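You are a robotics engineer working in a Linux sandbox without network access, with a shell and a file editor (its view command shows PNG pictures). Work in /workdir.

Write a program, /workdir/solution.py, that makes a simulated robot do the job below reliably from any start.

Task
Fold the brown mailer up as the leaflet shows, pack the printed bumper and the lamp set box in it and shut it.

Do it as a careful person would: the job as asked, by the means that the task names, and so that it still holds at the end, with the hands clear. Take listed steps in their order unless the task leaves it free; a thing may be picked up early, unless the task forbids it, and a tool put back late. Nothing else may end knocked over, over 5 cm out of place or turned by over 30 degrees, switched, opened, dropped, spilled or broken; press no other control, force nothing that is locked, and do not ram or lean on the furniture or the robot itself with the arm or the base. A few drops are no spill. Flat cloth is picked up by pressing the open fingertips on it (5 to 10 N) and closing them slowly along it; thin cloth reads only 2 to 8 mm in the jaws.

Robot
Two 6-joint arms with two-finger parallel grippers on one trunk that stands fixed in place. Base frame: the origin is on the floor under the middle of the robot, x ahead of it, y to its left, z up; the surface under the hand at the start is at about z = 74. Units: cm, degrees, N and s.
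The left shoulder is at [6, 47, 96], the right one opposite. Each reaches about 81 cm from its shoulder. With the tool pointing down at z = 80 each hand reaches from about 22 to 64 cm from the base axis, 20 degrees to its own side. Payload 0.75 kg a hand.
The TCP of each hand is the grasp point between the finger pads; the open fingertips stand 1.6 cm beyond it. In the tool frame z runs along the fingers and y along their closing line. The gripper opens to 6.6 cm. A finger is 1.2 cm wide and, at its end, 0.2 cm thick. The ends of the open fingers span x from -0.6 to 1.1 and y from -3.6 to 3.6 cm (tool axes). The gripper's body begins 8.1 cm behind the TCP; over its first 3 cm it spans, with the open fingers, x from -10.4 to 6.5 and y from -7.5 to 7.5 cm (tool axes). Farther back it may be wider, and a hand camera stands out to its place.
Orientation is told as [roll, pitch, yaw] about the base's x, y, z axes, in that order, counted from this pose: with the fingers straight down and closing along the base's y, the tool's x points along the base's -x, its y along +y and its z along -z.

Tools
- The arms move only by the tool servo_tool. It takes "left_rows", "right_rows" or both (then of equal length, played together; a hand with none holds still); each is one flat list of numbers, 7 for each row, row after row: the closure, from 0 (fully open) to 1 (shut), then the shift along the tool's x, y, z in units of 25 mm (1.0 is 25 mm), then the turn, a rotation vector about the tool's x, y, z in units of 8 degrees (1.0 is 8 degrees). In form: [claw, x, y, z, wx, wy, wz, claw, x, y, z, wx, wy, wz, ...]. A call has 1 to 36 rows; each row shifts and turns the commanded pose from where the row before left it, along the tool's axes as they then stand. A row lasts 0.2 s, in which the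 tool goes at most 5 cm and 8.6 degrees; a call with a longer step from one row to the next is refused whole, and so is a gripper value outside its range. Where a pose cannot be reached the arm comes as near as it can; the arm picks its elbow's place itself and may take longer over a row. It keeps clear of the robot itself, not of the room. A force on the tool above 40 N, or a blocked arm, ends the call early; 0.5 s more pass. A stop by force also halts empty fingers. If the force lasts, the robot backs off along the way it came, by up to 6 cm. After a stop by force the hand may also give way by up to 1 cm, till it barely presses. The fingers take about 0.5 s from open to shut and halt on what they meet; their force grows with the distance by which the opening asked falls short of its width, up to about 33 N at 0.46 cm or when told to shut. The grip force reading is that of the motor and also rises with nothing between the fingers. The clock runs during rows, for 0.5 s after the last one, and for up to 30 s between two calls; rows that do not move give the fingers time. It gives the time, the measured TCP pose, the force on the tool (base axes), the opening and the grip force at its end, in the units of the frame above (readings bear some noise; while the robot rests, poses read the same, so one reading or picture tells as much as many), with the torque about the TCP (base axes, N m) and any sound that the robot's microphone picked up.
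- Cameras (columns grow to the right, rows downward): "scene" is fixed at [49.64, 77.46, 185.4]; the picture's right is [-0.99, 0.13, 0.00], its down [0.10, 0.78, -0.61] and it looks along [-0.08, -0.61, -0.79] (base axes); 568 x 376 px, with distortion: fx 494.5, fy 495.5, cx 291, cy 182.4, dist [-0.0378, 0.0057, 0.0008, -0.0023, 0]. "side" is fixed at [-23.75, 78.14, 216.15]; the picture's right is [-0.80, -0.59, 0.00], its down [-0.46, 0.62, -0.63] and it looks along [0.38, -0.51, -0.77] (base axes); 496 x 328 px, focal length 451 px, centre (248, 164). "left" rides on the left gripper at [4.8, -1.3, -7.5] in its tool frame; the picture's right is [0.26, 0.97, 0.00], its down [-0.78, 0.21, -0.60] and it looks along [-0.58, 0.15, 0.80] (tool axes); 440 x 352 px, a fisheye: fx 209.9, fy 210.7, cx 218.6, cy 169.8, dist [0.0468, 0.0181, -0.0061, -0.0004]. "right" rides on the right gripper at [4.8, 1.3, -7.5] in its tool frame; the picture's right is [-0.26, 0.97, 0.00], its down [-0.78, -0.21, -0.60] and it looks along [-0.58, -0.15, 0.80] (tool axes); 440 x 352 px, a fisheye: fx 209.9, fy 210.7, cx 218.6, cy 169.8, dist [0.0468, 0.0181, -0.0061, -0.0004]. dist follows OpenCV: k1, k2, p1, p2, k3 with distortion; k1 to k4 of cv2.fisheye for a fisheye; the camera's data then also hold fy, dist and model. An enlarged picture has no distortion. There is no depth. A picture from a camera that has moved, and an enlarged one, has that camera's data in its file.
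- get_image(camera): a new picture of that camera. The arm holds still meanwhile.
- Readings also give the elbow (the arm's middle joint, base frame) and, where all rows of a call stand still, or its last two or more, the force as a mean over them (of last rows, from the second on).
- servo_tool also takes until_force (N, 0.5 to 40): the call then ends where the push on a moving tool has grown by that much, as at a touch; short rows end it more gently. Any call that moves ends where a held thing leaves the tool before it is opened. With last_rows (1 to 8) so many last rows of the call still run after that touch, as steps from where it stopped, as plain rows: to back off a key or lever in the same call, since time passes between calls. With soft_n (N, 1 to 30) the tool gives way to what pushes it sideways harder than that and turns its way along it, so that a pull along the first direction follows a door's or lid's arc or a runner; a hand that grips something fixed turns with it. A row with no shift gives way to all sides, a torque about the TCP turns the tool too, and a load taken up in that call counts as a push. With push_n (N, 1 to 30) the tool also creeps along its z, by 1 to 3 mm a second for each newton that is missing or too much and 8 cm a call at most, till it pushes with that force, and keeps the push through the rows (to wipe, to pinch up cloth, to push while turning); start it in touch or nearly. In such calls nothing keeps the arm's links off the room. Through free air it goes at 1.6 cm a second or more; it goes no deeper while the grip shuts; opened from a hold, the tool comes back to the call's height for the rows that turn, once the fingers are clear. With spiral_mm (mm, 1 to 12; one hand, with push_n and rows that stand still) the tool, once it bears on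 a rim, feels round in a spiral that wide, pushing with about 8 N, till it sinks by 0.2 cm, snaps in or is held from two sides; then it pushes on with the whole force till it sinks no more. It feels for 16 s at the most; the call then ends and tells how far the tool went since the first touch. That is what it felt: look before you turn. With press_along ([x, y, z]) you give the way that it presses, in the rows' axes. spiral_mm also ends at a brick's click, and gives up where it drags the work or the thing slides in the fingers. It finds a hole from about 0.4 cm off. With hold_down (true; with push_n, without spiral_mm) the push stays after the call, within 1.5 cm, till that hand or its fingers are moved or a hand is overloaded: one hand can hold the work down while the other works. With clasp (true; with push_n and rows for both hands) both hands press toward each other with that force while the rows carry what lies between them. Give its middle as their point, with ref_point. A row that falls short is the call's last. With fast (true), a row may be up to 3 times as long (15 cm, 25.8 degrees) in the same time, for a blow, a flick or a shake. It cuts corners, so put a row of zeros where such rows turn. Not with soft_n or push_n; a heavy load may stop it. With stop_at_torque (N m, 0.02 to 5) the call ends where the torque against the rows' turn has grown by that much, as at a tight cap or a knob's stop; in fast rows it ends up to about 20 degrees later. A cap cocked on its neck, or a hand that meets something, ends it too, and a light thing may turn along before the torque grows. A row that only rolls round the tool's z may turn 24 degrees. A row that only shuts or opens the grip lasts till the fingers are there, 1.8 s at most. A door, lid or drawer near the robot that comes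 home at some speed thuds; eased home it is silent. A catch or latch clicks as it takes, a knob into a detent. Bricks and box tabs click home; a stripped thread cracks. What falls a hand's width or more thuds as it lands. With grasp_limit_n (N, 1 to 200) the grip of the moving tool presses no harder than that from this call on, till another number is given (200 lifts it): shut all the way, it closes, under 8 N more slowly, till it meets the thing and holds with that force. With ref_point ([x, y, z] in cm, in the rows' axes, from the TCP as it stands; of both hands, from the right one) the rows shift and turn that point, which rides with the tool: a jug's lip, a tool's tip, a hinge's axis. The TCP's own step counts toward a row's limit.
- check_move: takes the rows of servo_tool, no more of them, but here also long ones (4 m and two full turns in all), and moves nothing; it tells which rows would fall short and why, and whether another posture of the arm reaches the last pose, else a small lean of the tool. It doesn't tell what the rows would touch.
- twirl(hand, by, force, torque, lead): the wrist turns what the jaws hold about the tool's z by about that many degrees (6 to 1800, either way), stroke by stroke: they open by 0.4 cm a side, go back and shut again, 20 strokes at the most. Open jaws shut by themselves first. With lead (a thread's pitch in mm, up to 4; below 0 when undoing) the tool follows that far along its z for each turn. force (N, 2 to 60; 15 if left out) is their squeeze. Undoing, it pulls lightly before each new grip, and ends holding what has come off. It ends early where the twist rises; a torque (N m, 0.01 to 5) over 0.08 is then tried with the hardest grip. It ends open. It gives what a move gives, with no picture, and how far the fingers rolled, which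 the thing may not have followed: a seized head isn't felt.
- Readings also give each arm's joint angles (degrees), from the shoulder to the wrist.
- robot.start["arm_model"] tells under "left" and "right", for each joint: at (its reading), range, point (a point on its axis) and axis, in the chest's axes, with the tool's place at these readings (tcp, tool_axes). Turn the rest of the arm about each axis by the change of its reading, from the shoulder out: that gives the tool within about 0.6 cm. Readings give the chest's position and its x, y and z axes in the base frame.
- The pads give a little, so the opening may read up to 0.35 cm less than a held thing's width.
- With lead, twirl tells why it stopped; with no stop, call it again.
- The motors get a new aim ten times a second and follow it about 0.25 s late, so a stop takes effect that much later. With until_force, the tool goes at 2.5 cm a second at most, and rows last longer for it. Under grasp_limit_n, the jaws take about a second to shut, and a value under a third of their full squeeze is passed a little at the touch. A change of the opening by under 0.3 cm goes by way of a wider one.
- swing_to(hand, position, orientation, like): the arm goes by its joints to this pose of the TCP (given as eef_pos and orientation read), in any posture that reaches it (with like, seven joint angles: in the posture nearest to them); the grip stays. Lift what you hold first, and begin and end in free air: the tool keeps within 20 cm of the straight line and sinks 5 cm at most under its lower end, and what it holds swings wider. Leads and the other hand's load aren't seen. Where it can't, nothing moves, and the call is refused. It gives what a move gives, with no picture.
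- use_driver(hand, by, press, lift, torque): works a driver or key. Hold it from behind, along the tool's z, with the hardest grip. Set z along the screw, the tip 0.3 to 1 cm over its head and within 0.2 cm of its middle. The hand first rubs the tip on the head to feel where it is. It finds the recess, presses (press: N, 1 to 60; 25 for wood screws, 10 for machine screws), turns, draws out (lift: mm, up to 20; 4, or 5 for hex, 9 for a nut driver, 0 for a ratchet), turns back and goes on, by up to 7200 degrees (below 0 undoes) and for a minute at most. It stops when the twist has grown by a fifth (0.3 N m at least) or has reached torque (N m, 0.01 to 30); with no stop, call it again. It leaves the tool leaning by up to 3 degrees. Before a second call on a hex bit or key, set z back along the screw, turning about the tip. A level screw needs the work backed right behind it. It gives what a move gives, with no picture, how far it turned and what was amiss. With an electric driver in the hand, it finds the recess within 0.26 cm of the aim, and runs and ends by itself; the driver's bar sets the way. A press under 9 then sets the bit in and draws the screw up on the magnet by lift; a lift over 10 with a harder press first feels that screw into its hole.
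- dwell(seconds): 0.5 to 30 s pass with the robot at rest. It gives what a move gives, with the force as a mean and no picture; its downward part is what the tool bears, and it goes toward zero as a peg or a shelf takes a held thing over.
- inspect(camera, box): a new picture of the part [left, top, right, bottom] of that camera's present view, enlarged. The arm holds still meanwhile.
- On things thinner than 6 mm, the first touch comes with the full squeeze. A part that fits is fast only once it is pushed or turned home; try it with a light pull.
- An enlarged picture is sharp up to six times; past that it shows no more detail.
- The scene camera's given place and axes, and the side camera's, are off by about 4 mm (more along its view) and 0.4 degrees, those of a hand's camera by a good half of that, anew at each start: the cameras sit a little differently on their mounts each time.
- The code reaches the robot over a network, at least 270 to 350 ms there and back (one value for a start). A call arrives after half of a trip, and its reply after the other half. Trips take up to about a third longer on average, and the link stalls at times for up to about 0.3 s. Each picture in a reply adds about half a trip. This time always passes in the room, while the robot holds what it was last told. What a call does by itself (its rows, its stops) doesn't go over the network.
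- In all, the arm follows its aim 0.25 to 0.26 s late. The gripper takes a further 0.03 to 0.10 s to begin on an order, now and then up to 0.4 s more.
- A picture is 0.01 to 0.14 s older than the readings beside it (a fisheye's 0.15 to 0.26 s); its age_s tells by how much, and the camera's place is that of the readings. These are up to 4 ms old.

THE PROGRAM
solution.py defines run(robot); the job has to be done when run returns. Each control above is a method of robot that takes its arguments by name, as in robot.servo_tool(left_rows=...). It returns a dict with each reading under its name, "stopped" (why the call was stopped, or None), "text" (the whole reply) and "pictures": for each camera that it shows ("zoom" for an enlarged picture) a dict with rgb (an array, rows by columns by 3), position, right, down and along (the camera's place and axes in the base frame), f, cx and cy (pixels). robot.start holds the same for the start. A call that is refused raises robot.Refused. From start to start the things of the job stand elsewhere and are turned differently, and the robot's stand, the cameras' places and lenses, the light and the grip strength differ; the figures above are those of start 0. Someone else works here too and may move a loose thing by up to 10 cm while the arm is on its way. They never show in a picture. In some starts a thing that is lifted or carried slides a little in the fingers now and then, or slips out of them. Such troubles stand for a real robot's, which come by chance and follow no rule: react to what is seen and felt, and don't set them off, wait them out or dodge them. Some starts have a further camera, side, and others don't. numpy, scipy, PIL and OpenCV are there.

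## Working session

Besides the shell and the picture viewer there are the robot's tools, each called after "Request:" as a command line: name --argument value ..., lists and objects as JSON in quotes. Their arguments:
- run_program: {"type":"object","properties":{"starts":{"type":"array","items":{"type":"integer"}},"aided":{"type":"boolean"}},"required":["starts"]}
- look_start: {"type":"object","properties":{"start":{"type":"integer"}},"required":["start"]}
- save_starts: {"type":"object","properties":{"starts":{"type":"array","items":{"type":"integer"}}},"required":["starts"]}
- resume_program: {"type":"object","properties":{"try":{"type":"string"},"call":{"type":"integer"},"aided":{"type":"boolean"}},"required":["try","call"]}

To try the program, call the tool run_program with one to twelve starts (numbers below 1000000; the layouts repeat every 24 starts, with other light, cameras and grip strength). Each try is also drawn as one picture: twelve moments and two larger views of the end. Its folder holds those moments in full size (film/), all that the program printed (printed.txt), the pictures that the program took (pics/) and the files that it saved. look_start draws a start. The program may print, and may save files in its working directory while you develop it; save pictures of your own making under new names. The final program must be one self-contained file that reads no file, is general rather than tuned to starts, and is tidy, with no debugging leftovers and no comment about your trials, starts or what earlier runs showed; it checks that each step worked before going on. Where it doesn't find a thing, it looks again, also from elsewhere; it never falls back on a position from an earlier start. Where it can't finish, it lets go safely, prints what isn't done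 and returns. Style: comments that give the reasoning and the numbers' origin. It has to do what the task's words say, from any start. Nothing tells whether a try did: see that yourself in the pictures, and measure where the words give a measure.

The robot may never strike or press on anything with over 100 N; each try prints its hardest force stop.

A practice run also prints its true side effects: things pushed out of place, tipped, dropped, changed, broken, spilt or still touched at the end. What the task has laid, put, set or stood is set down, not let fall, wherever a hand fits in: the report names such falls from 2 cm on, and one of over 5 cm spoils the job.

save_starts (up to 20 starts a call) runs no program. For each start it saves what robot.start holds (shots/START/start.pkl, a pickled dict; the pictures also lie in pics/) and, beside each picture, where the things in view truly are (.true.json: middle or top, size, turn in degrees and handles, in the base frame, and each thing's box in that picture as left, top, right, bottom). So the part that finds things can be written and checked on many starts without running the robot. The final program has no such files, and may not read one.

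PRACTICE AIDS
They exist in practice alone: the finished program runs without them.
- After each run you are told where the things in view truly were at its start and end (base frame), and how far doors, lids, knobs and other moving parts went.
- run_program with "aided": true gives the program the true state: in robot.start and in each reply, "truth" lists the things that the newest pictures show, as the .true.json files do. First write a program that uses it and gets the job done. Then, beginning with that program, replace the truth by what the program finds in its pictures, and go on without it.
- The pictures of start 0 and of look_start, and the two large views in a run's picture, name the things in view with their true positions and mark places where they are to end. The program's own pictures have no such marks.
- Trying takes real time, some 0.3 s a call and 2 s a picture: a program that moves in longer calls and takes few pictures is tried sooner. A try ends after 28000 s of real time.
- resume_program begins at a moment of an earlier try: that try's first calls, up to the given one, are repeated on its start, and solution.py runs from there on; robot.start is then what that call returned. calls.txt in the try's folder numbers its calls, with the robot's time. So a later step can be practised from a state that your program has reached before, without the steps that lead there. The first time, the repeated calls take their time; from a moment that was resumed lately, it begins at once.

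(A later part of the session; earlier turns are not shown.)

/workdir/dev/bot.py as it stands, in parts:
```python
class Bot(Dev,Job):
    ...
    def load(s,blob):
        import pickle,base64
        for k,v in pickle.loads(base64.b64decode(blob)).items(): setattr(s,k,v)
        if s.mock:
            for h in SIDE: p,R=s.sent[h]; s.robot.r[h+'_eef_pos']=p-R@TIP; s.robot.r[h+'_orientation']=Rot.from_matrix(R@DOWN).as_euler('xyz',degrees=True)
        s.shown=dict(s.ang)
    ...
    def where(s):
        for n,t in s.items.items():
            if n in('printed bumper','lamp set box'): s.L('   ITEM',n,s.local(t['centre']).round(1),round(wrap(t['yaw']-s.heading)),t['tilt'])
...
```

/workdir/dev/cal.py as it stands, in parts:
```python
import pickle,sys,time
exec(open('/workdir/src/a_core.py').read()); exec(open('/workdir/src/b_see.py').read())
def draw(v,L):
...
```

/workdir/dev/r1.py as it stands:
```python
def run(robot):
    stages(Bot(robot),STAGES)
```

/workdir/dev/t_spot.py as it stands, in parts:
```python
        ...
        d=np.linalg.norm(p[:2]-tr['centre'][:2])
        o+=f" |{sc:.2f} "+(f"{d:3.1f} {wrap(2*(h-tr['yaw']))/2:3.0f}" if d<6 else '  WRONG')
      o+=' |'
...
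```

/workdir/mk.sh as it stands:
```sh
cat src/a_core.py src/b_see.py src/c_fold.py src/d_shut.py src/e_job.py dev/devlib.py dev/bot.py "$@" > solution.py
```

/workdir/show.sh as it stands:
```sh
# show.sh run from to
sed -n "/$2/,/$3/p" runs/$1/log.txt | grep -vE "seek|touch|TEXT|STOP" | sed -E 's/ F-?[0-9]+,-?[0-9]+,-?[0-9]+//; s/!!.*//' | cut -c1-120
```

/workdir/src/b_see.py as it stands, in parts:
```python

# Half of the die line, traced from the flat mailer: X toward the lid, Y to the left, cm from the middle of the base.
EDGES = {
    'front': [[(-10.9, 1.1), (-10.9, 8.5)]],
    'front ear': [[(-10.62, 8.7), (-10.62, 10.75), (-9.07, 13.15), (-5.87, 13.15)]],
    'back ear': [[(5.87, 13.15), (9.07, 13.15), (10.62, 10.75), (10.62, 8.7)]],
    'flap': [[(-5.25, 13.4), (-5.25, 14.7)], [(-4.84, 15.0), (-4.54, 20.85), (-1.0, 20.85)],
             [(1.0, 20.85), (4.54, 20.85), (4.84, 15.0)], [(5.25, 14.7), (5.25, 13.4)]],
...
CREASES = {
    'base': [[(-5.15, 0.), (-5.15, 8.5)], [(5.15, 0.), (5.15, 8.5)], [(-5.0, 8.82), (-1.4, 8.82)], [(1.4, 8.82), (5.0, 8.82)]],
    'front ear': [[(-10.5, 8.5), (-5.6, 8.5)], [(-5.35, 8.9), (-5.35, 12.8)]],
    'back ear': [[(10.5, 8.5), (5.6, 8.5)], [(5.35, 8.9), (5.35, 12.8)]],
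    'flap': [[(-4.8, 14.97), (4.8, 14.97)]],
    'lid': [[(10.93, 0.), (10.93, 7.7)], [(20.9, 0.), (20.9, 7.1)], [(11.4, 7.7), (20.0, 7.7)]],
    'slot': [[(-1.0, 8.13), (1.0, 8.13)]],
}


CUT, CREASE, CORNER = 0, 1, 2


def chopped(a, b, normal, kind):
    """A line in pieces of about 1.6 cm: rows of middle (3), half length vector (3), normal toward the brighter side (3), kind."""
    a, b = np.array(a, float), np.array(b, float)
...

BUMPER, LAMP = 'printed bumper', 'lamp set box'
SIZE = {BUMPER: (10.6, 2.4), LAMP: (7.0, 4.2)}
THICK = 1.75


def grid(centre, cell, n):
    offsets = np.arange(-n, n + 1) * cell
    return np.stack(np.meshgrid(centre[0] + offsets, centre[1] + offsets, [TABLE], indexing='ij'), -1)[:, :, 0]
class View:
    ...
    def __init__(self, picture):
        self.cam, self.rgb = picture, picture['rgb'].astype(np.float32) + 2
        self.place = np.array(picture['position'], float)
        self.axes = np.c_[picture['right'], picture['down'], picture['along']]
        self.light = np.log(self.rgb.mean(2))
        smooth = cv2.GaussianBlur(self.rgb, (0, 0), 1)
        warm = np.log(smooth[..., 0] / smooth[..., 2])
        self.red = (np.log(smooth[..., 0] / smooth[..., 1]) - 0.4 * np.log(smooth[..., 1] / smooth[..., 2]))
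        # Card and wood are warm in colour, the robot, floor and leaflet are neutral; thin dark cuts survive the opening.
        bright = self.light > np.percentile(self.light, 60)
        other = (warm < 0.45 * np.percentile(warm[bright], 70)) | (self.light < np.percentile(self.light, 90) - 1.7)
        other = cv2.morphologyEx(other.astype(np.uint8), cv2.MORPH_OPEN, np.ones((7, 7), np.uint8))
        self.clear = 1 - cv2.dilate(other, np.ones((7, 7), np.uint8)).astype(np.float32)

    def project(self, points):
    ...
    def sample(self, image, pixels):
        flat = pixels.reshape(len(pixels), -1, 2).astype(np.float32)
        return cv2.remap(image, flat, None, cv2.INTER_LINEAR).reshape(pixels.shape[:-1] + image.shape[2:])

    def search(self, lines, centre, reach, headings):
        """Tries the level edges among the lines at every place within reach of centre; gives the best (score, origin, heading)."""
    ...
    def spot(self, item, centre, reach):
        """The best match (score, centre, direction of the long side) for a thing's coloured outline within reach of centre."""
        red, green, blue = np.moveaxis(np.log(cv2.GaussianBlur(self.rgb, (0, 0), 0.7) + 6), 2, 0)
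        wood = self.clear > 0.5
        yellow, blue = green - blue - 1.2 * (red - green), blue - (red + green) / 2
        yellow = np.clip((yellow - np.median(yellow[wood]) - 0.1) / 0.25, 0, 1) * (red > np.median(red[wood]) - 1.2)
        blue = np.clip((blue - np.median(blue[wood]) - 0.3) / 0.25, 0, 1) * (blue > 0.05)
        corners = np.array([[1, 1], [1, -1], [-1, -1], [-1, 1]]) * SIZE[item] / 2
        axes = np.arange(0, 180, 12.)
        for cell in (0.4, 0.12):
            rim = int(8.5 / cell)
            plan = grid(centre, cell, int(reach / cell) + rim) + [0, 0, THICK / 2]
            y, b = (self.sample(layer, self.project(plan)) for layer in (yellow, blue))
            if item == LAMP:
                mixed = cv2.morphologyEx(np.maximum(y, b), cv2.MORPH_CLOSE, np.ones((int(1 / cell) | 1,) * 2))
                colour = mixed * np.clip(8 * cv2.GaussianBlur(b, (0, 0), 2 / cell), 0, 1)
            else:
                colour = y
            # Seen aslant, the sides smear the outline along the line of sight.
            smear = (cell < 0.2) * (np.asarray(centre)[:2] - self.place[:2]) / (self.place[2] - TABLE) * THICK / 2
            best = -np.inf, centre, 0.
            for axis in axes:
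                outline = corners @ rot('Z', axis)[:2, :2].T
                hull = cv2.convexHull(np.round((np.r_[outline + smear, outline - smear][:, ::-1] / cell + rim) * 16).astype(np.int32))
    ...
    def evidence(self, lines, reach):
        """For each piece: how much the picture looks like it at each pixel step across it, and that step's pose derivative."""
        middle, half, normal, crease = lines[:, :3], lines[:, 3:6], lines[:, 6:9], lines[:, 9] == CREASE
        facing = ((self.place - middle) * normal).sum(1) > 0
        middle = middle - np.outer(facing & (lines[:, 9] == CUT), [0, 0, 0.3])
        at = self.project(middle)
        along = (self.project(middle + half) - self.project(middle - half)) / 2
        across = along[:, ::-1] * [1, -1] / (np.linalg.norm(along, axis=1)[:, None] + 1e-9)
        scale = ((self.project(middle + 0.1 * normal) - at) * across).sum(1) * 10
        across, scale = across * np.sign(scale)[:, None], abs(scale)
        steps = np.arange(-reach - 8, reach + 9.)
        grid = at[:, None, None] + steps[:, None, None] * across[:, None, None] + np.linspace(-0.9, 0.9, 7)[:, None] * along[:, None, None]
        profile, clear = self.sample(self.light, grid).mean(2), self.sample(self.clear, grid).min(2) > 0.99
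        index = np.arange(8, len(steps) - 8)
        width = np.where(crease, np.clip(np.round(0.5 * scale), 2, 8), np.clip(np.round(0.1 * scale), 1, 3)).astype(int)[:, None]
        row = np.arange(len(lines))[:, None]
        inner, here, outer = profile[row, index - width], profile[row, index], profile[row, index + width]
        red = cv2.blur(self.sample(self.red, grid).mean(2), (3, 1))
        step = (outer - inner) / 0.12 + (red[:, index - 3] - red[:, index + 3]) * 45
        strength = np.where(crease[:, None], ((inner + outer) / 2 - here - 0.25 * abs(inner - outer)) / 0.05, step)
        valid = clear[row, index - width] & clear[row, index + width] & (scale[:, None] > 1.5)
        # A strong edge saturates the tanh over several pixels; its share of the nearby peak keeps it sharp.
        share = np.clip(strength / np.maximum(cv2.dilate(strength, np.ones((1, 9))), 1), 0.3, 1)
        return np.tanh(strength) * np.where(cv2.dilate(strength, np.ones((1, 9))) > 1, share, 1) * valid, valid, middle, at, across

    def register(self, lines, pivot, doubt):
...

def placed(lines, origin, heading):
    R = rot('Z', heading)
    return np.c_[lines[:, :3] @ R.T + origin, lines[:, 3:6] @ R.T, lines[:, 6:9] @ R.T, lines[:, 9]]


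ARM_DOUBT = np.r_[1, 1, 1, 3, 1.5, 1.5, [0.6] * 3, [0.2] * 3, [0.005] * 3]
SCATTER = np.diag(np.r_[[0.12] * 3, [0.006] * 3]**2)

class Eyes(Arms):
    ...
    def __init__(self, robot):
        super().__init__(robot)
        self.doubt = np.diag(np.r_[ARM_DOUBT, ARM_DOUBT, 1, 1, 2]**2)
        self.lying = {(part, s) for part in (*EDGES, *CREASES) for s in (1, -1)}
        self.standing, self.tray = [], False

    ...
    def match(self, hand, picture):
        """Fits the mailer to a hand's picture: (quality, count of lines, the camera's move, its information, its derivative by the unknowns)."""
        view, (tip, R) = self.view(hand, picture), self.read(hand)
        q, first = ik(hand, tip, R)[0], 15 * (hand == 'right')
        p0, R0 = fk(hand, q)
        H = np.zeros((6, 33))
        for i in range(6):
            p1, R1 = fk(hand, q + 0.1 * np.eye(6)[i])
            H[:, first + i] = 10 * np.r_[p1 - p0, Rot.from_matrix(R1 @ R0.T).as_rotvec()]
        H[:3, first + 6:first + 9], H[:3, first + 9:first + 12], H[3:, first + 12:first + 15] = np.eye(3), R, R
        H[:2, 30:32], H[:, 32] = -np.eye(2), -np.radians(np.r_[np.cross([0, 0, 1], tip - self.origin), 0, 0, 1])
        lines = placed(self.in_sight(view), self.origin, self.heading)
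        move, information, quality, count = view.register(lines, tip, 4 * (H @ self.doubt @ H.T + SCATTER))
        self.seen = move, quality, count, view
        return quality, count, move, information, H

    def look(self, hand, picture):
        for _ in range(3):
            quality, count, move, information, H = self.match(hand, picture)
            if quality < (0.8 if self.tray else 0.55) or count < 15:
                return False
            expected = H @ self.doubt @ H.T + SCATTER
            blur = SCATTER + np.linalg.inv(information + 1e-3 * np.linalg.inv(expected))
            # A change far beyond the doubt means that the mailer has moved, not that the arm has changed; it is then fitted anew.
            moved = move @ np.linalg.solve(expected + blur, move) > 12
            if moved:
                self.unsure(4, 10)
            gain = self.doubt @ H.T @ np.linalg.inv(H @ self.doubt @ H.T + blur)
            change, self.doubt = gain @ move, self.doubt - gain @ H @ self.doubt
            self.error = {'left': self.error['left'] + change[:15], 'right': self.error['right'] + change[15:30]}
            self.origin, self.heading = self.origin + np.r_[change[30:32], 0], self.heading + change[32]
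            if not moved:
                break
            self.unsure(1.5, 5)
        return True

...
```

```bash
cd /workdir && mkdir -p old/067 && cp src/*.py dev/bot.py dev/devlib.py old/067/
cat > src/a_core.py <<'E'
"""Folds the brown mailer as its leaflet shows, packs the printed bumper and the lamp set box in it and shuts it.

Units are cm, degrees, N and s. The mailer's frame has its origin on the table under the middle of the base panel, X toward
the lid and Y to the left. The mailer is first slid square in front of the robot, lid away, where both hands reach it alike;
so way points are written for the left hand and mirrored for the right one. At each fold one hand holds and the other folds.

A crease keeps only a little over half of a fold, so each panel is folded far past the angle at which it is to stay.
"""
import re

import cv2
import numpy as np
from scipy.spatial.transform import Rotation as Rot

# ---------------------------------------------------------------------------------------------------------------- arms

SIDE = {'left': 1, 'right': -1}
OTHER = {'left': 'right', 'right': 'left'}
TABLE = 74.0
OPEN = 6.6
DOWN = np.diag([-1., 1., -1.])          # the tool's axes at orientation [0, 0, 0]
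TIP = np.array([0.25, 0., 1.6])         # the middle of the finger ends, in the tool frame
# From the arm model: shoulder to elbow, elbow to wrist, wrist to TCP, and the angle by which the elbow is set forward.
UPPER, FORE, HAND, CRANK = 30.59, 30.0, 19.97, 11.31
# Friction makes each joint trail its command by about this much, and the shoulder sags; both are added to the commands.
PLAY = np.array([0.22, 1.15, 0.5, 0.3, 0.35, 0.3])
SAG = np.array([0., -0.2, 0., 0., 0., 0.])


def rot(axes, angles):
    return Rot.from_euler(axes, angles, degrees=True).as_matrix()


def unit(v):
    return np.asarray(v, float) / np.linalg.norm(v)


def angle_of(R):
    return np.degrees(Rot.from_matrix(R).magnitude())


def wrap(deg):
    return (deg + 180) % 360 - 180


def polar(r, deg):
    return r * np.cos(np.radians(deg)), r * np.sin(np.radians(deg))


def ik(hand, tip, R):
    """The six joint angles for a pose of the fingertips, and the wrist's distance from the shoulder."""
    s = SIDE[hand]
    w = tip - R @ TIP - HAND * R[:, 2] - [6., 47. * s, 96.]
    azimuth, far = np.arctan2(w[1], w[0]), np.linalg.norm(w)
    d = min(far, UPPER + FORE - 1e-3)
    line = np.arctan2(np.hypot(w[0], w[1]), w[2])
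    upper = line - np.arccos((UPPER**2 + d**2 - FORE**2) / (2 * UPPER * d))
    fore = line + np.arccos((FORE**2 + d**2 - UPPER**2) / (2 * FORE * d))
    wrist = Rot.from_matrix(Rot.from_euler('ZY', [azimuth, fore]).as_matrix().T @ R).as_euler('ZYZ', degrees=True)
    shoulder = np.degrees(upper) - CRANK
    return np.array([-s * np.degrees(azimuth), shoulder, np.degrees(fore) - shoulder, -s * wrist[0], wrist[1], -s * wrist[2]]), far


def fk(hand, q):
    s = SIDE[hand]
    azimuth, upper, fore = np.radians([-s * q[0], q[1] + CRANK, q[1] + q[2]])
    out, up = UPPER * np.sin(upper) + FORE * np.sin(fore), UPPER * np.cos(upper) + FORE * np.cos(fore)
    wrist = np.array([6 + out * np.cos(azimuth), 47 * s + out * np.sin(azimuth), 96 + up])
    R = Rot.from_euler('ZY', [azimuth, fore]).as_matrix() @ rot('ZYZ', [-s * q[3], q[4], -s * q[5]])
    return wrist + HAND * R[:, 2] + R @ TIP, R


def attitude(hand, heading, back, out, roll):
    s = SIDE[hand]
    return rot('ZYX', [heading, back, -s * out]) @ rot('Z', s * roll) @ DOWN


def P(x, y, z, back=0., out=0., roll=0., gap=OPEN, jaw=0):
    """A way point for the fingertips.

    back leans the hand toward the lid and out toward its own side. At roll 0 and -180 the fingers close along Y; at -90 and
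    90 they close along X, with the hand camera outward and inward. gap is the opening. The point is the middle between the
    fingers or, with jaw = 1 or -1, the pad of one of them, which then stays put while the opening changes.
    """
    return np.array([x, y, z, back, out, roll, gap, jaw], float)


class Arms:
    """Turns way points into servo rows, allowing for the arms' friction and for the errors that the cameras have shown."""

    def __init__(self, robot):
        self.robot, self.reply, self.clicks, self.carrying = robot, robot.start, 0, False
        self.origin, self.heading = np.array([35., 0., TABLE]), 0.
        # For each hand: the goal (tip, heading, back, out, roll, gap), the pose last commanded, the side of its play on
        # which each joint stands, and the errors (6 joint zeros, 3 of the shoulder's place, 6 of the camera's mount).
        self.goal, self.sent, self.slack, self.error = {}, {}, {}, {}
        for hand in SIDE:
            self.goal[hand] = np.r_[np.zeros(7), self.reply[hand + '_width']]
            self.error[hand] = np.zeros(15)
            self.restart(hand)

    def call(self, name, **args):
        reply = getattr(self.robot, name)(**args)
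        if 'left_eef_pos' in reply:
            self.reply = reply
        self.clicks += 'click' in reply['text']
        return reply

    def raw(self, hand):
        R = rot('xyz', self.reply[hand + '_orientation']) @ DOWN
        return np.array(self.reply[hand + '_eef_pos']) + R @ TIP, R

    def read(self, hand):
        """The pose of the fingertips, corrected by the arm's errors."""
        (tip, R), error = self.raw(hand), self.error[hand]
        q = ik(hand, tip, R)[0]
        (p0, R0), (p1, R1) = fk(hand, q), fk(hand, q + error[:6])
        return tip + p1 - p0 + error[6:9], R1 @ R0.T @ R

    def restart(self, hand):
        """After a stop the robot commands the measured pose, so the goal is set to it too."""
        self.sent[hand], (tip, R) = self.raw(hand), self.read(hand)
        s, g = SIDE[hand], self.goal[hand]
        back, out, roll = Rot.from_matrix(rot('Z', -g[3]) @ R @ DOWN).as_euler('YXZ', degrees=True)
        self.goal[hand] = np.r_[tip, g[3], back, -s * out, wrap(s * roll - g[6]) + g[6], g[7]]
        self.slack[hand] = np.zeros(6)

    def settle(self, hand):
        """In free air: takes the gap between reading and goal as an error in the command last sent."""
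        tip, R = self.read(hand)
        goal_tip, goal_R = self.pose(hand, self.goal[hand])
        p, sent_R = self.sent[hand]
        self.sent[hand] = p + tip - goal_tip, R @ goal_R.T @ sent_R

    def world(self, p):
        return self.origin + rot('Z', self.heading) @ np.asarray(p, float)

    def local(self, p):
        return (np.asarray(p, float) - self.origin) @ rot('Z', self.heading)

    def resolve(self, hand, p, frame=None):
        s, (origin, heading) = SIDE[hand], frame or (self.origin, self.heading)
        R = attitude(hand, heading, *p[3:6])
        tip = origin + rot('Z', heading) @ [p[0], s * p[1], p[2]] - s * p[7] * p[6] / 2 * R[:, 1]
        return np.r_[tip, heading, p[3:7]]

    def pose(self, hand, goal):
        return goal[:3], attitude(hand, *goal[3:7])

    def lag(self, hand):
        """How far the hand is held off its goal. The arm is a spring, so this tells of a touch better than the force does."""
        return rot('Z', -self.heading) @ (self.read(hand)[0] - self.goal[hand][:3]) * [1, SIDE[hand], 1]

    def width(self, hand):
        return self.reply[hand + '_width']

    def move(self, paths, speed=12., turn=40., frame=None, **options):
        """Runs the hands' way points together, in the mailer's frame or another (origin, heading); False if it was stopped."""
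        steps = {h: [] for h in paths}
        at = {h: self.goal[h] for h in paths}
        for i in range(max(len(path) for path in paths.values())):
            to = {h: self.resolve(h, path[min(i, len(path) - 1)], frame) for h, path in paths.items()}
            seconds = max(max(np.linalg.norm(d[:3]) / speed, np.linalg.norm(d[3:7]) / turn, abs(d[7]) / 10)
                          for d in (to[h] - at[h] for h in paths))
            n = max(1, int(np.ceil(seconds / 0.2 - 1e-6)))
            for h in paths:
                steps[h] += [at[h] + (to[h] - at[h]) * (j + 1) / n for j in range(n)]
            at = to
        return self.follow(steps, **options)

    def go(self, hand, path, *pace, **options):
        return self.move({hand: path}, *pace, **options)

    def both(self, path, *pace, **options):
        return self.move({hand: path for hand in SIDE}, *pace, **options)

    def step(self, hand, moves, *pace, **options):
        """Way points (x, z, gap) counted from the hand's present goal, in its present attitude."""
        g = self.goal[hand]
        return self.go(hand, [P(x, 0, z, *g[4:7], gap) for x, z, gap in moves], *pace, frame=(g[:3], g[3]), **options)

    def follow(self, steps, **options):
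        rows, step_of_row = {h: [] for h in steps}, []
        joints = {h: ik(h, self.goal[h][:3] - self.error[h][6:9], self.pose(h, self.goal[h])[1])[0] for h in steps}
        for i in range(len(next(iter(steps.values())))):
            aim = {}
            for h in steps:
                tip, R = self.pose(h, steps[h][i])
                q = ik(h, tip - self.error[h][6:9], R)[0]
                # A joint's play is taken up in the way that it turns; under 0.08 degrees a row, only in part.
                self.slack[h] = np.clip(self.slack[h] + (q - joints[h]) / 0.08, -1, 1)
                joints[h], aim[h] = q, fk(h, q - self.error[h][:6] + self.slack[h] * PLAY + SAG)
            # A row may take 5 cm and 8.6 degrees at the most.
            n = int(np.ceil(max(max(np.linalg.norm(aim[h][0] - self.sent[h][0]) / 4.6,
                                    angle_of(self.sent[h][1].T @ aim[h][1]) / 8.4, 1) for h in steps)))
            step_of_row += [i] * n
            for h in steps:
                (p0, R0), (p1, R1) = self.sent[h], aim[h]
                twist = Rot.from_matrix(R0.T @ R1).as_rotvec() / n
                for j in range(1, n + 1):
                    p, R = self.sent[h]
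                    next_p, next_R = p0 + (p1 - p0) * j / n, R0 @ Rot.from_rotvec(twist * j).as_matrix()
                    shift = R.T @ (next_p - next_R @ TIP - p + R @ TIP)
                    rows[h].append([np.clip(1 - steps[h][i][7] / OPEN, 0, 1), *(shift / 2.5), *(np.degrees(twist) / 8)])
                    self.sent[h] = next_p, next_R
                self.goal[h] = steps[h][i]
        for i in range(0, len(step_of_row), 36):
            reply = self.call('servo_tool', **{h + '_rows': [float(v) for row in rows[h][i:i + 36] for v in row] for h in rows}, **options)
            if reply['stopped'] or 'short' in reply['text']:
                for h in SIDE:
                    self.restart(h)
                # Card that slides out from between the fingers ends a call too; that is no trouble unless a thing is carried.
                slid = re.search(r'row (\d+).*left the tool', reply['stopped'] or '')
                if not slid or self.carrying:
                    return False
                done = step_of_row[min(i + int(slid[1]), len(step_of_row)) - 1]
                return self.follow({h: path[done:] for h, path in steps.items()}, **options)
        return True

    def press(self, hand, newton):
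        """Presses straight down, and keeps pressing while the other hand works."""
        along = self.sent[hand][1].T @ [0., 0., -1.]
        claw = float(np.clip(1 - self.goal[hand][7] / OPEN, 0, 1))
        self.call('servo_tool', **{hand + '_rows': [claw, 0, 0, 0, 0, 0, 0] * 8}, push_n=newton,
                  press_along=[float(v) for v in along], hold_down=True)

    def relax(self, hand):
        """Ends a press: a stop on force sets the command to the measured pose, so the load goes without a sideways jerk."""
        self.restart(hand)
        self.step(hand, [(0, -1.2, self.goal[hand][7])], 2, until_force=1)

    def wait(self, seconds):
        self.call('dwell', seconds=seconds)
E
python3 - <<'E'
s=open('/workdir/src/b_see.py').read()
def rep(a,b):
    global s
    assert s.count(a)==1,(s.count(a),a)
    s=s.replace(a,b)
rep("""# Half of the die line, traced from the flat mailer: X toward the lid, Y to the left, cm from the middle of the base.
""","""# -------------------------------------------------------------------------------------------------------------- seeing

# The left half of the die line, traced from the flat mailer (card 0.3 thick). All folding paths are laid out from it.
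""")
rep("""    'slot': [[(-1.0, 8.13), (1.0, 8.13)]],
}


CUT, CREASE, CORNER = 0, 1, 2
""","""    'slot': [[(-1.0, 8.13), (1.0, 8.13)]],
}
CUT, CREASE, CORNER = 0, 1, 2

# The two things as seen from above (the bumper without its thin ends), and their height.
BUMPER, LAMP = 'printed bumper', 'lamp set box'
SIZE = {BUMPER: (10.6, 2.4), LAMP: (7.0, 4.2)}
THICK = 1.75
""")
rep("""BUMPER, LAMP = 'printed bumper', 'lamp set box'
SIZE = {BUMPER: (10.6, 2.4), LAMP: (7.0, 4.2)}
THICK = 1.75


def grid(centre, cell, n):
""","""def placed(lines, origin, heading):
    R = rot('Z', heading)
    return np.c_[lines[:, :3] @ R.T + origin, lines[:, 3:6] @ R.T, lines[:, 6:9] @ R.T, lines[:, 9]]


def grid(centre, cell, n):
""")
rep("""def placed(lines, origin, heading):
    R = rot('Z', heading)
    return np.c_[lines[:, :3] @ R.T + origin, lines[:, 3:6] @ R.T, lines[:, 6:9] @ R.T, lines[:, 9]]


ARM_DOUBT = np.r_[1, 1, 1, 3, 1.5, 1.5, [0.6] * 3, [0.2] * 3, [0.005] * 3]
""","""# Standard deviations of an arm's errors, sized to the stated millimetres and 2 to 6 degrees at the fingertips: joint zeros,
# shoulder place, camera place, camera turn (rad). SCATTER is what changes from posture to posture besides (cm, rad).
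ARM_DOUBT = np.r_[1, 1, 1, 3, 1.5, 1.5, [0.6] * 3, [0.2] * 3, [0.005] * 3]
""")
rep("""        self.red = (np.log(smooth[..., 0] / smooth[..., 1]) - 0.4 * np.log(smooth[..., 1] / smooth[..., 2]))
""","""        # Brown card is redder than wood, which tells the two apart where they are equally bright.
        self.red = np.log(smooth[..., 0] / smooth[..., 1]) - 0.4 * np.log(smooth[..., 1] / smooth[..., 2])
""")
rep("""        wood = self.clear > 0.5
        yellow, blue = green - blue - 1.2 * (red - green), blue - (red + green) / 2
        yellow = np.clip((yellow - np.median(yellow[wood]) - 0.1) / 0.25, 0, 1) * (red > np.median(red[wood]) - 1.2)
        blue = np.clip((blue - np.median(blue[wood]) - 0.3) / 0.25, 0, 1) * (blue > 0.05)
""","""        # The bumper is yellow; the lamp set box is blue with a yellow band, and white in its print and where it glares.
        # Colours count from that of the wood, which takes out the camera's cast.
        beyond_wood = lambda layer: layer - np.median(layer[self.clear > 0.5])
        cool = blue - (red + green) / 2
        yellow = np.clip((beyond_wood(green - blue - 1.2 * (red - green)) - 0.1) / 0.25, 0, 1) * (beyond_wood(red) > -1.2)
        white = np.clip((beyond_wood(cool) - 0.12) / 0.12, 0, 1) * (beyond_wood(blue) > 0.2)
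        blue = np.clip((beyond_wood(cool) - 0.3) / 0.25, 0, 1) * (cool > 0.05)
""")
rep("""            y, b = (self.sample(layer, self.project(plan)) for layer in (yellow, blue))
            if item == LAMP:
                mixed = cv2.morphologyEx(np.maximum(y, b), cv2.MORPH_CLOSE, np.ones((int(1 / cell) | 1,) * 2))
""","""            y, w, b = (self.sample(layer, self.project(plan)) for layer in (yellow, white, blue))
            if item == LAMP:
                mixed = cv2.morphologyEx(np.max([y, w, b], 0), cv2.MORPH_CLOSE, np.ones((int(1 / cell) | 1,) * 2))
""")
rep("""        grid = at[:, None, None] + steps[:, None, None] * across[:, None, None] + np.linspace(-0.9, 0.9, 7)[:, None] * along[:, None, None]
        profile, clear = self.sample(self.light, grid).mean(2), self.sample(self.clear, grid).min(2) > 0.99
""","""        strip = at[:, None, None] + steps[:, None, None] * across[:, None, None] + np.linspace(-0.9, 0.9, 7)[:, None] * along[:, None, None]
        profile, clear = self.sample(self.light, strip).mean(2), self.sample(self.clear, strip).min(2) > 0.99
""")
rep("""        red = cv2.blur(self.sample(self.red, grid).mean(2), (3, 1))
""","""        red = cv2.blur(self.sample(self.red, strip).mean(2), (3, 1))
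        # A cut or corner is a step in brightness (some 12 %) and redness; a crease is a dark groove (some 5 %).
""")
rep('''"""For each piece: how much the picture looks like it at each pixel step across it, and that step's pose derivative."""''',
    '''"""For each piece: how much the picture looks like it at each pixel step across it, and where that can be told."""''')
rep("""        facing = ((self.place - middle) * normal).sum(1) > 0
""","""        # Of a cut edge that faces the camera, the foot is what stands out against the table.
        facing = ((self.place - middle) * normal).sum(1) > 0
""")
rep("""        share = np.clip(strength / np.maximum(cv2.dilate(strength, np.ones((1, 9))), 1), 0.3, 1)
        return np.tanh(strength) * np.where(cv2.dilate(strength, np.ones((1, 9))) > 1, share, 1) * valid, valid, middle, at, across
""","""        peak = cv2.dilate(strength, np.ones((1, 9)))
        share = np.where(peak > 1, np.clip(strength / np.maximum(peak, 1), 0.3, 1), 1)
        return np.tanh(strength) * share * valid, valid, middle, at, across
""")
rep("""        self.lying = {(part, s) for part in (*EDGES, *CREASES) for s in (1, -1)}
""","""        # How far the mailer is folded: the parts that still lie flat, boxes round those that stand, and whether it is a tray.
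        self.lying = {(part, s) for part in (*EDGES, *CREASES) for s in (1, -1)}
""")
rep('''        """Fits the mailer to a hand's picture: (quality, count of lines, the camera's move, its information, its derivative by the unknowns)."""''',
    '''        """Fits the mailer to a hand's picture: quality, count of lines, the camera's move, its information and its derivatives."""''')
rep("""        self.seen = move, quality, count, view
""","")
rep("""    def look(self, hand, picture):
        for _ in range(3):
            quality, count, move, information, H = self.match(hand, picture)
""","""    def look(self, hand, picture):
        for _ in range(3):
            quality, count, move, information, H = self.match(hand, picture)
            # Wood grain and shadows alone give a quality of up to about 0.45; the tray's strong corners give nearly 1.
""")
rep("""            # A change far beyond the doubt means that the mailer has moved, not that the arm has changed; it is then fitted anew.
""","""            # A change of twice its expected square (6) means that the mailer has moved, not the arm; it is then fitted anew.
""")
open('/workdir/src/b_see.py','w').write(s)
E
cat > dev/t_spot2.py <<'E'
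import glob,json,re,sys
from PIL import Image
def lib(d):
    g={}; exec(open(d+'/a_core.py').read()+open(d+'/b_see.py').read(),g); return g
N,O=lib('src'),lib('old/067'); np=N['np']
for run in sorted(glob.glob('runs/067_start*')):
    m=[l for l in open(run+'/log.txt') if 'found lamp' in l][0]
    tr=eval(m[m.index('(['):]); out=run[9:]
    for f in sorted(glob.glob(run+'/pics/*.json')):
        c=json.load(open(f))
        if 'zoom' in f or 'left' in f or 'true' in f: continue
        c['rgb']=np.array(Image.open(f[:-4]+'png').convert('RGB'))
        if 'right' in f[-11:]:
            if np.hypot(*(np.array(c['position'][:2])-tr[0][:2]))>9 or c['position'][2]<88: continue
            a=(tr[0],14)
        elif int(f.split('/')[-1][:3])>14: continue
        else: a=([42,0],55)
        out+='\n   '+f.split('/')[-1][:9]
        for g in(O,N):
            sc,p,h=g['View'](c).spot(g['LAMP'],*a); d=np.linalg.norm(p[:2]-tr[0][:2])
            out+=f" |{sc:.2f} "+(f"{d:3.1f} {g['wrap'](2*(h-tr[1]))/2:3.0f}" if d<6 else '  WRONG')
    print(out)
E
python3 dev/t_spot2.py | awk '/^start/{printf "\n%s",$0;next}{printf "%s",$0}' | fold -w 200
```

```text
start10   000_scene |0.24 0.8   9 |0.30 0.8   9   000_side. |0.64 0.8  -1 |0.74 0.8  -1   002_scene |0.21 1.0   9 |0.32 0.7   9   003_side. |0.62 0.8  -1 |0.77 0.8  -1   070_right |0.00   WRONG |0.00 
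  WRONG   228_right |0.00   WRONG |0.00   WRONG   239_right |0.00   WRONG |0.00   WRONG   256_right |0.00   WRONG |0.00   WRONG   374_right |0.00   WRONG |0.00   WRONG   382_right |0.00 4.7 -45 |0.00 
4.7 -45   393_right |0.00   WRONG |0.00   WRONG   413_right |0.00   WRONG |0.00   WRONG   414_right |0.00   WRONG |0.00   WRONG   428_right |0.89 1.1   3 |0.89 1.1   3   444_right |0.00   WRONG |0.00 
  WRONG   456_right |0.00   WRONG |0.00   WRONG   473_right |0.00 4.9 -69 |0.00 4.9 -69   514_right |0.00   WRONG |0.00   WRONG
start11   000_scene |0.81 0.3  -1 |0.85 0.3  -1   000_side. |0.22   WRONG |0.44   WRONG   002_scene |0.82 0.3  -1 |0.86 0.3  -1   003_side. |0.27 1.3   9 |0.44   WRONG   031_right |0.63 0.5  -7 |0.83 
0.7  -3   043_right |0.61   WRONG |0.80   WRONG
start12   000_scene |0.67 0.5  -4 |0.68 0.5  -4   000_side. |0.77 0.8   2 |0.83 0.8   2   002_scene |0.00   WRONG |0.00   WRONG   003_side. |0.76 0.9   2 |0.83 0.9   2   012_scene |0.00   WRONG |0.00 
  WRONG   013_side. |0.78 0.9   2 |0.84 0.9   2   214_right |0.00   WRONG |0.00   WRONG   225_right |0.00   WRONG |0.00   WRONG   369_right |0.00   WRONG |0.00   WRONG   379_right |0.00   WRONG |0.00 
  WRONG   400_right |0.00   WRONG |0.00   WRONG   401_right |0.00   WRONG |0.00   WRONG   405_right |0.80 0.7   2 |0.80 0.7   2   407_right |0.78 0.7   2 |0.78 0.7   2   423_right |0.00   WRONG |0.00 
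  WRONG   442_right |0.00   WRONG |0.00   WRONG   483_right |0.00   WRONG |0.00   WRONG
start14   000_scene |0.43 2.0  86 |0.45 2.0  82   000_side. |0.67 0.2   2 |0.77 0.2   2   002_scene |0.68 0.5  -2 |0.71 0.5  -2   003_side. |0.67 0.2   2 |0.77 0.2   2   393_right |0.91 0.3  -2 |0.92 
0.3  -2   395_right |0.93 0.3  -2 |0.93 0.3  -2
start17   000_scene |0.10 2.6  18 |0.18 2.6  18   000_side. |0.59 0.1   4 |0.66 0.1   4   002_scene |0.11 2.4  18 |0.22 2.2  18   003_side. |0.60 0.1   4 |0.67 0.1   4   012_scene |0.01   WRONG |0.02 
  WRONG   013_side. |0.60 0.2   4 |0.67 0.2   4
start19   000_scene |0.60 1.0   0 |0.66 1.0   0   000_side. |0.72 0.2   4 |0.79 0.2   4   002_scene |0.60 1.0  -2 |0.66 1.0  -2   003_side. |0.72 0.2   2 |0.79 0.2   4   013_scene |0.59 1.0   0 |0.66 
1.0   0   014_side. |0.72 0.2   4 |0.79 0.2   4
start20   000_scene |0.70 2.2  -6 |0.76   WRONG   000_side. |0.50 1.0  -2 |0.67 0.8  -4   002_scene |0.64 2.2  -8 |0.76   WRONG   003_side. |0.49 0.8  -4 |0.65 0.8  -4   387_right |0.51 0.2  -6 |0.76 
0.2  -2   396_right |0.52 0.2  -6 |0.78 0.2  -2   398_right |0.49 0.1  -2 |0.81 0.1  -2   407_right |0.55 0.3  -8 |0.80 0.2  -2   409_right |0.48 0.1   0 |0.80 0.1  -2   418_right |0.53 0.3  -8 |0.78 
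0.3  -2   420_right |0.45 0.1  -2 |0.79 0.1  -2   429_right |0.55 0.3  -8 |0.78 0.3  -2   431_right |0.53 0.1   0 |0.82 0.1  -2   433_right |0.62 0.1   0 |0.83 0.1   0
start21   000_scene |0.43 1.2  -4 |0.64 1.2  -6   000_side. |0.31 1.4  32 |0.65   WRONG   002_scene |0.28 0.4 -18 |0.37 0.4 -18   003_side. |0.35   WRONG |0.63   WRONG   012_scene |0.44 1.2  -4 |0.64 
1.2  -4   013_side. |0.39 1.6   8 |0.67   WRONG   016_right |0.70 0.8  -2 |0.83 0.8   0   062_right |0.03   WRONG |0.03   WRONG   213_right |0.85   WRONG |0.85   WRONG   224_right |0.84   WRONG |0.84 
  WRONG   240_right |0.85   WRONG |0.85   WRONG   358_right |0.86   WRONG |0.86   WRONG   367_right |0.81   WRONG |0.82   WRONG   377_right |0.83   WRONG |0.83   WRONG   398_right |0.83   WRONG |0.83 
  WRONG   399_right |0.83   WRONG |0.83   WRONG   421_right |0.00   WRONG |0.00   WRONG   424_right |0.00   WRONG |0.00   WRONG   445_right |0.00   WRONG |0.00   WRONG   487_right |0.00   WRONG |0.00 
  WRONG
start23   000_scene |0.33 1.2  13 |0.49 1.3  15   000_side. |0.83 0.6   3 |0.83 0.6   3   002_scene |0.29 1.2  11 |0.42 1.2  11   003_side. |0.84 0.6   3 |0.84 0.6   3   013_scene |0.35 1.2  13 |0.53 
1.2  13   014_side. |0.82 0.6   3 |0.83 0.6   3   248_right |0.00   WRONG |0.00   WRONG   259_right |0.00   WRONG |0.00   WRONG   275_right |0.00   WRONG |0.00   WRONG   393_right |0.00   WRONG |0.00 
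  WRONG   402_right |0.00   WRONG |0.00   WRONG   412_right |0.00   WRONG |0.00   WRONG   432_right |0.00   WRONG |0.00   WRONG   433_right |0.00   WRONG |0.00   WRONG   437_right |0.91 0.8   1 |0.91 
0.8   1   453_right |0.00   WRONG |0.00   WRONG   475_right |0.00   WRONG |0.00   WRONG   516_right |0.00 5.7 -45 |0.00 5.7 -45
start4   000_scene |0.70 0.7  -3 |0.77 0.7  -3   000_side. |0.57 0.2   5 |0.59 0.2   5   002_scene |0.36 0.5 -13 |0.45 0.5 -13   003_side. |0.59 0.2   3 |0.64 0.2   3   012_scene |0.75 0.7  -3 |0.83 0
.7  -3   013_side. |0.39 0.6   5 |0.47 0.5   9   113_right |0.00   WRONG |0.00   WRONG
```

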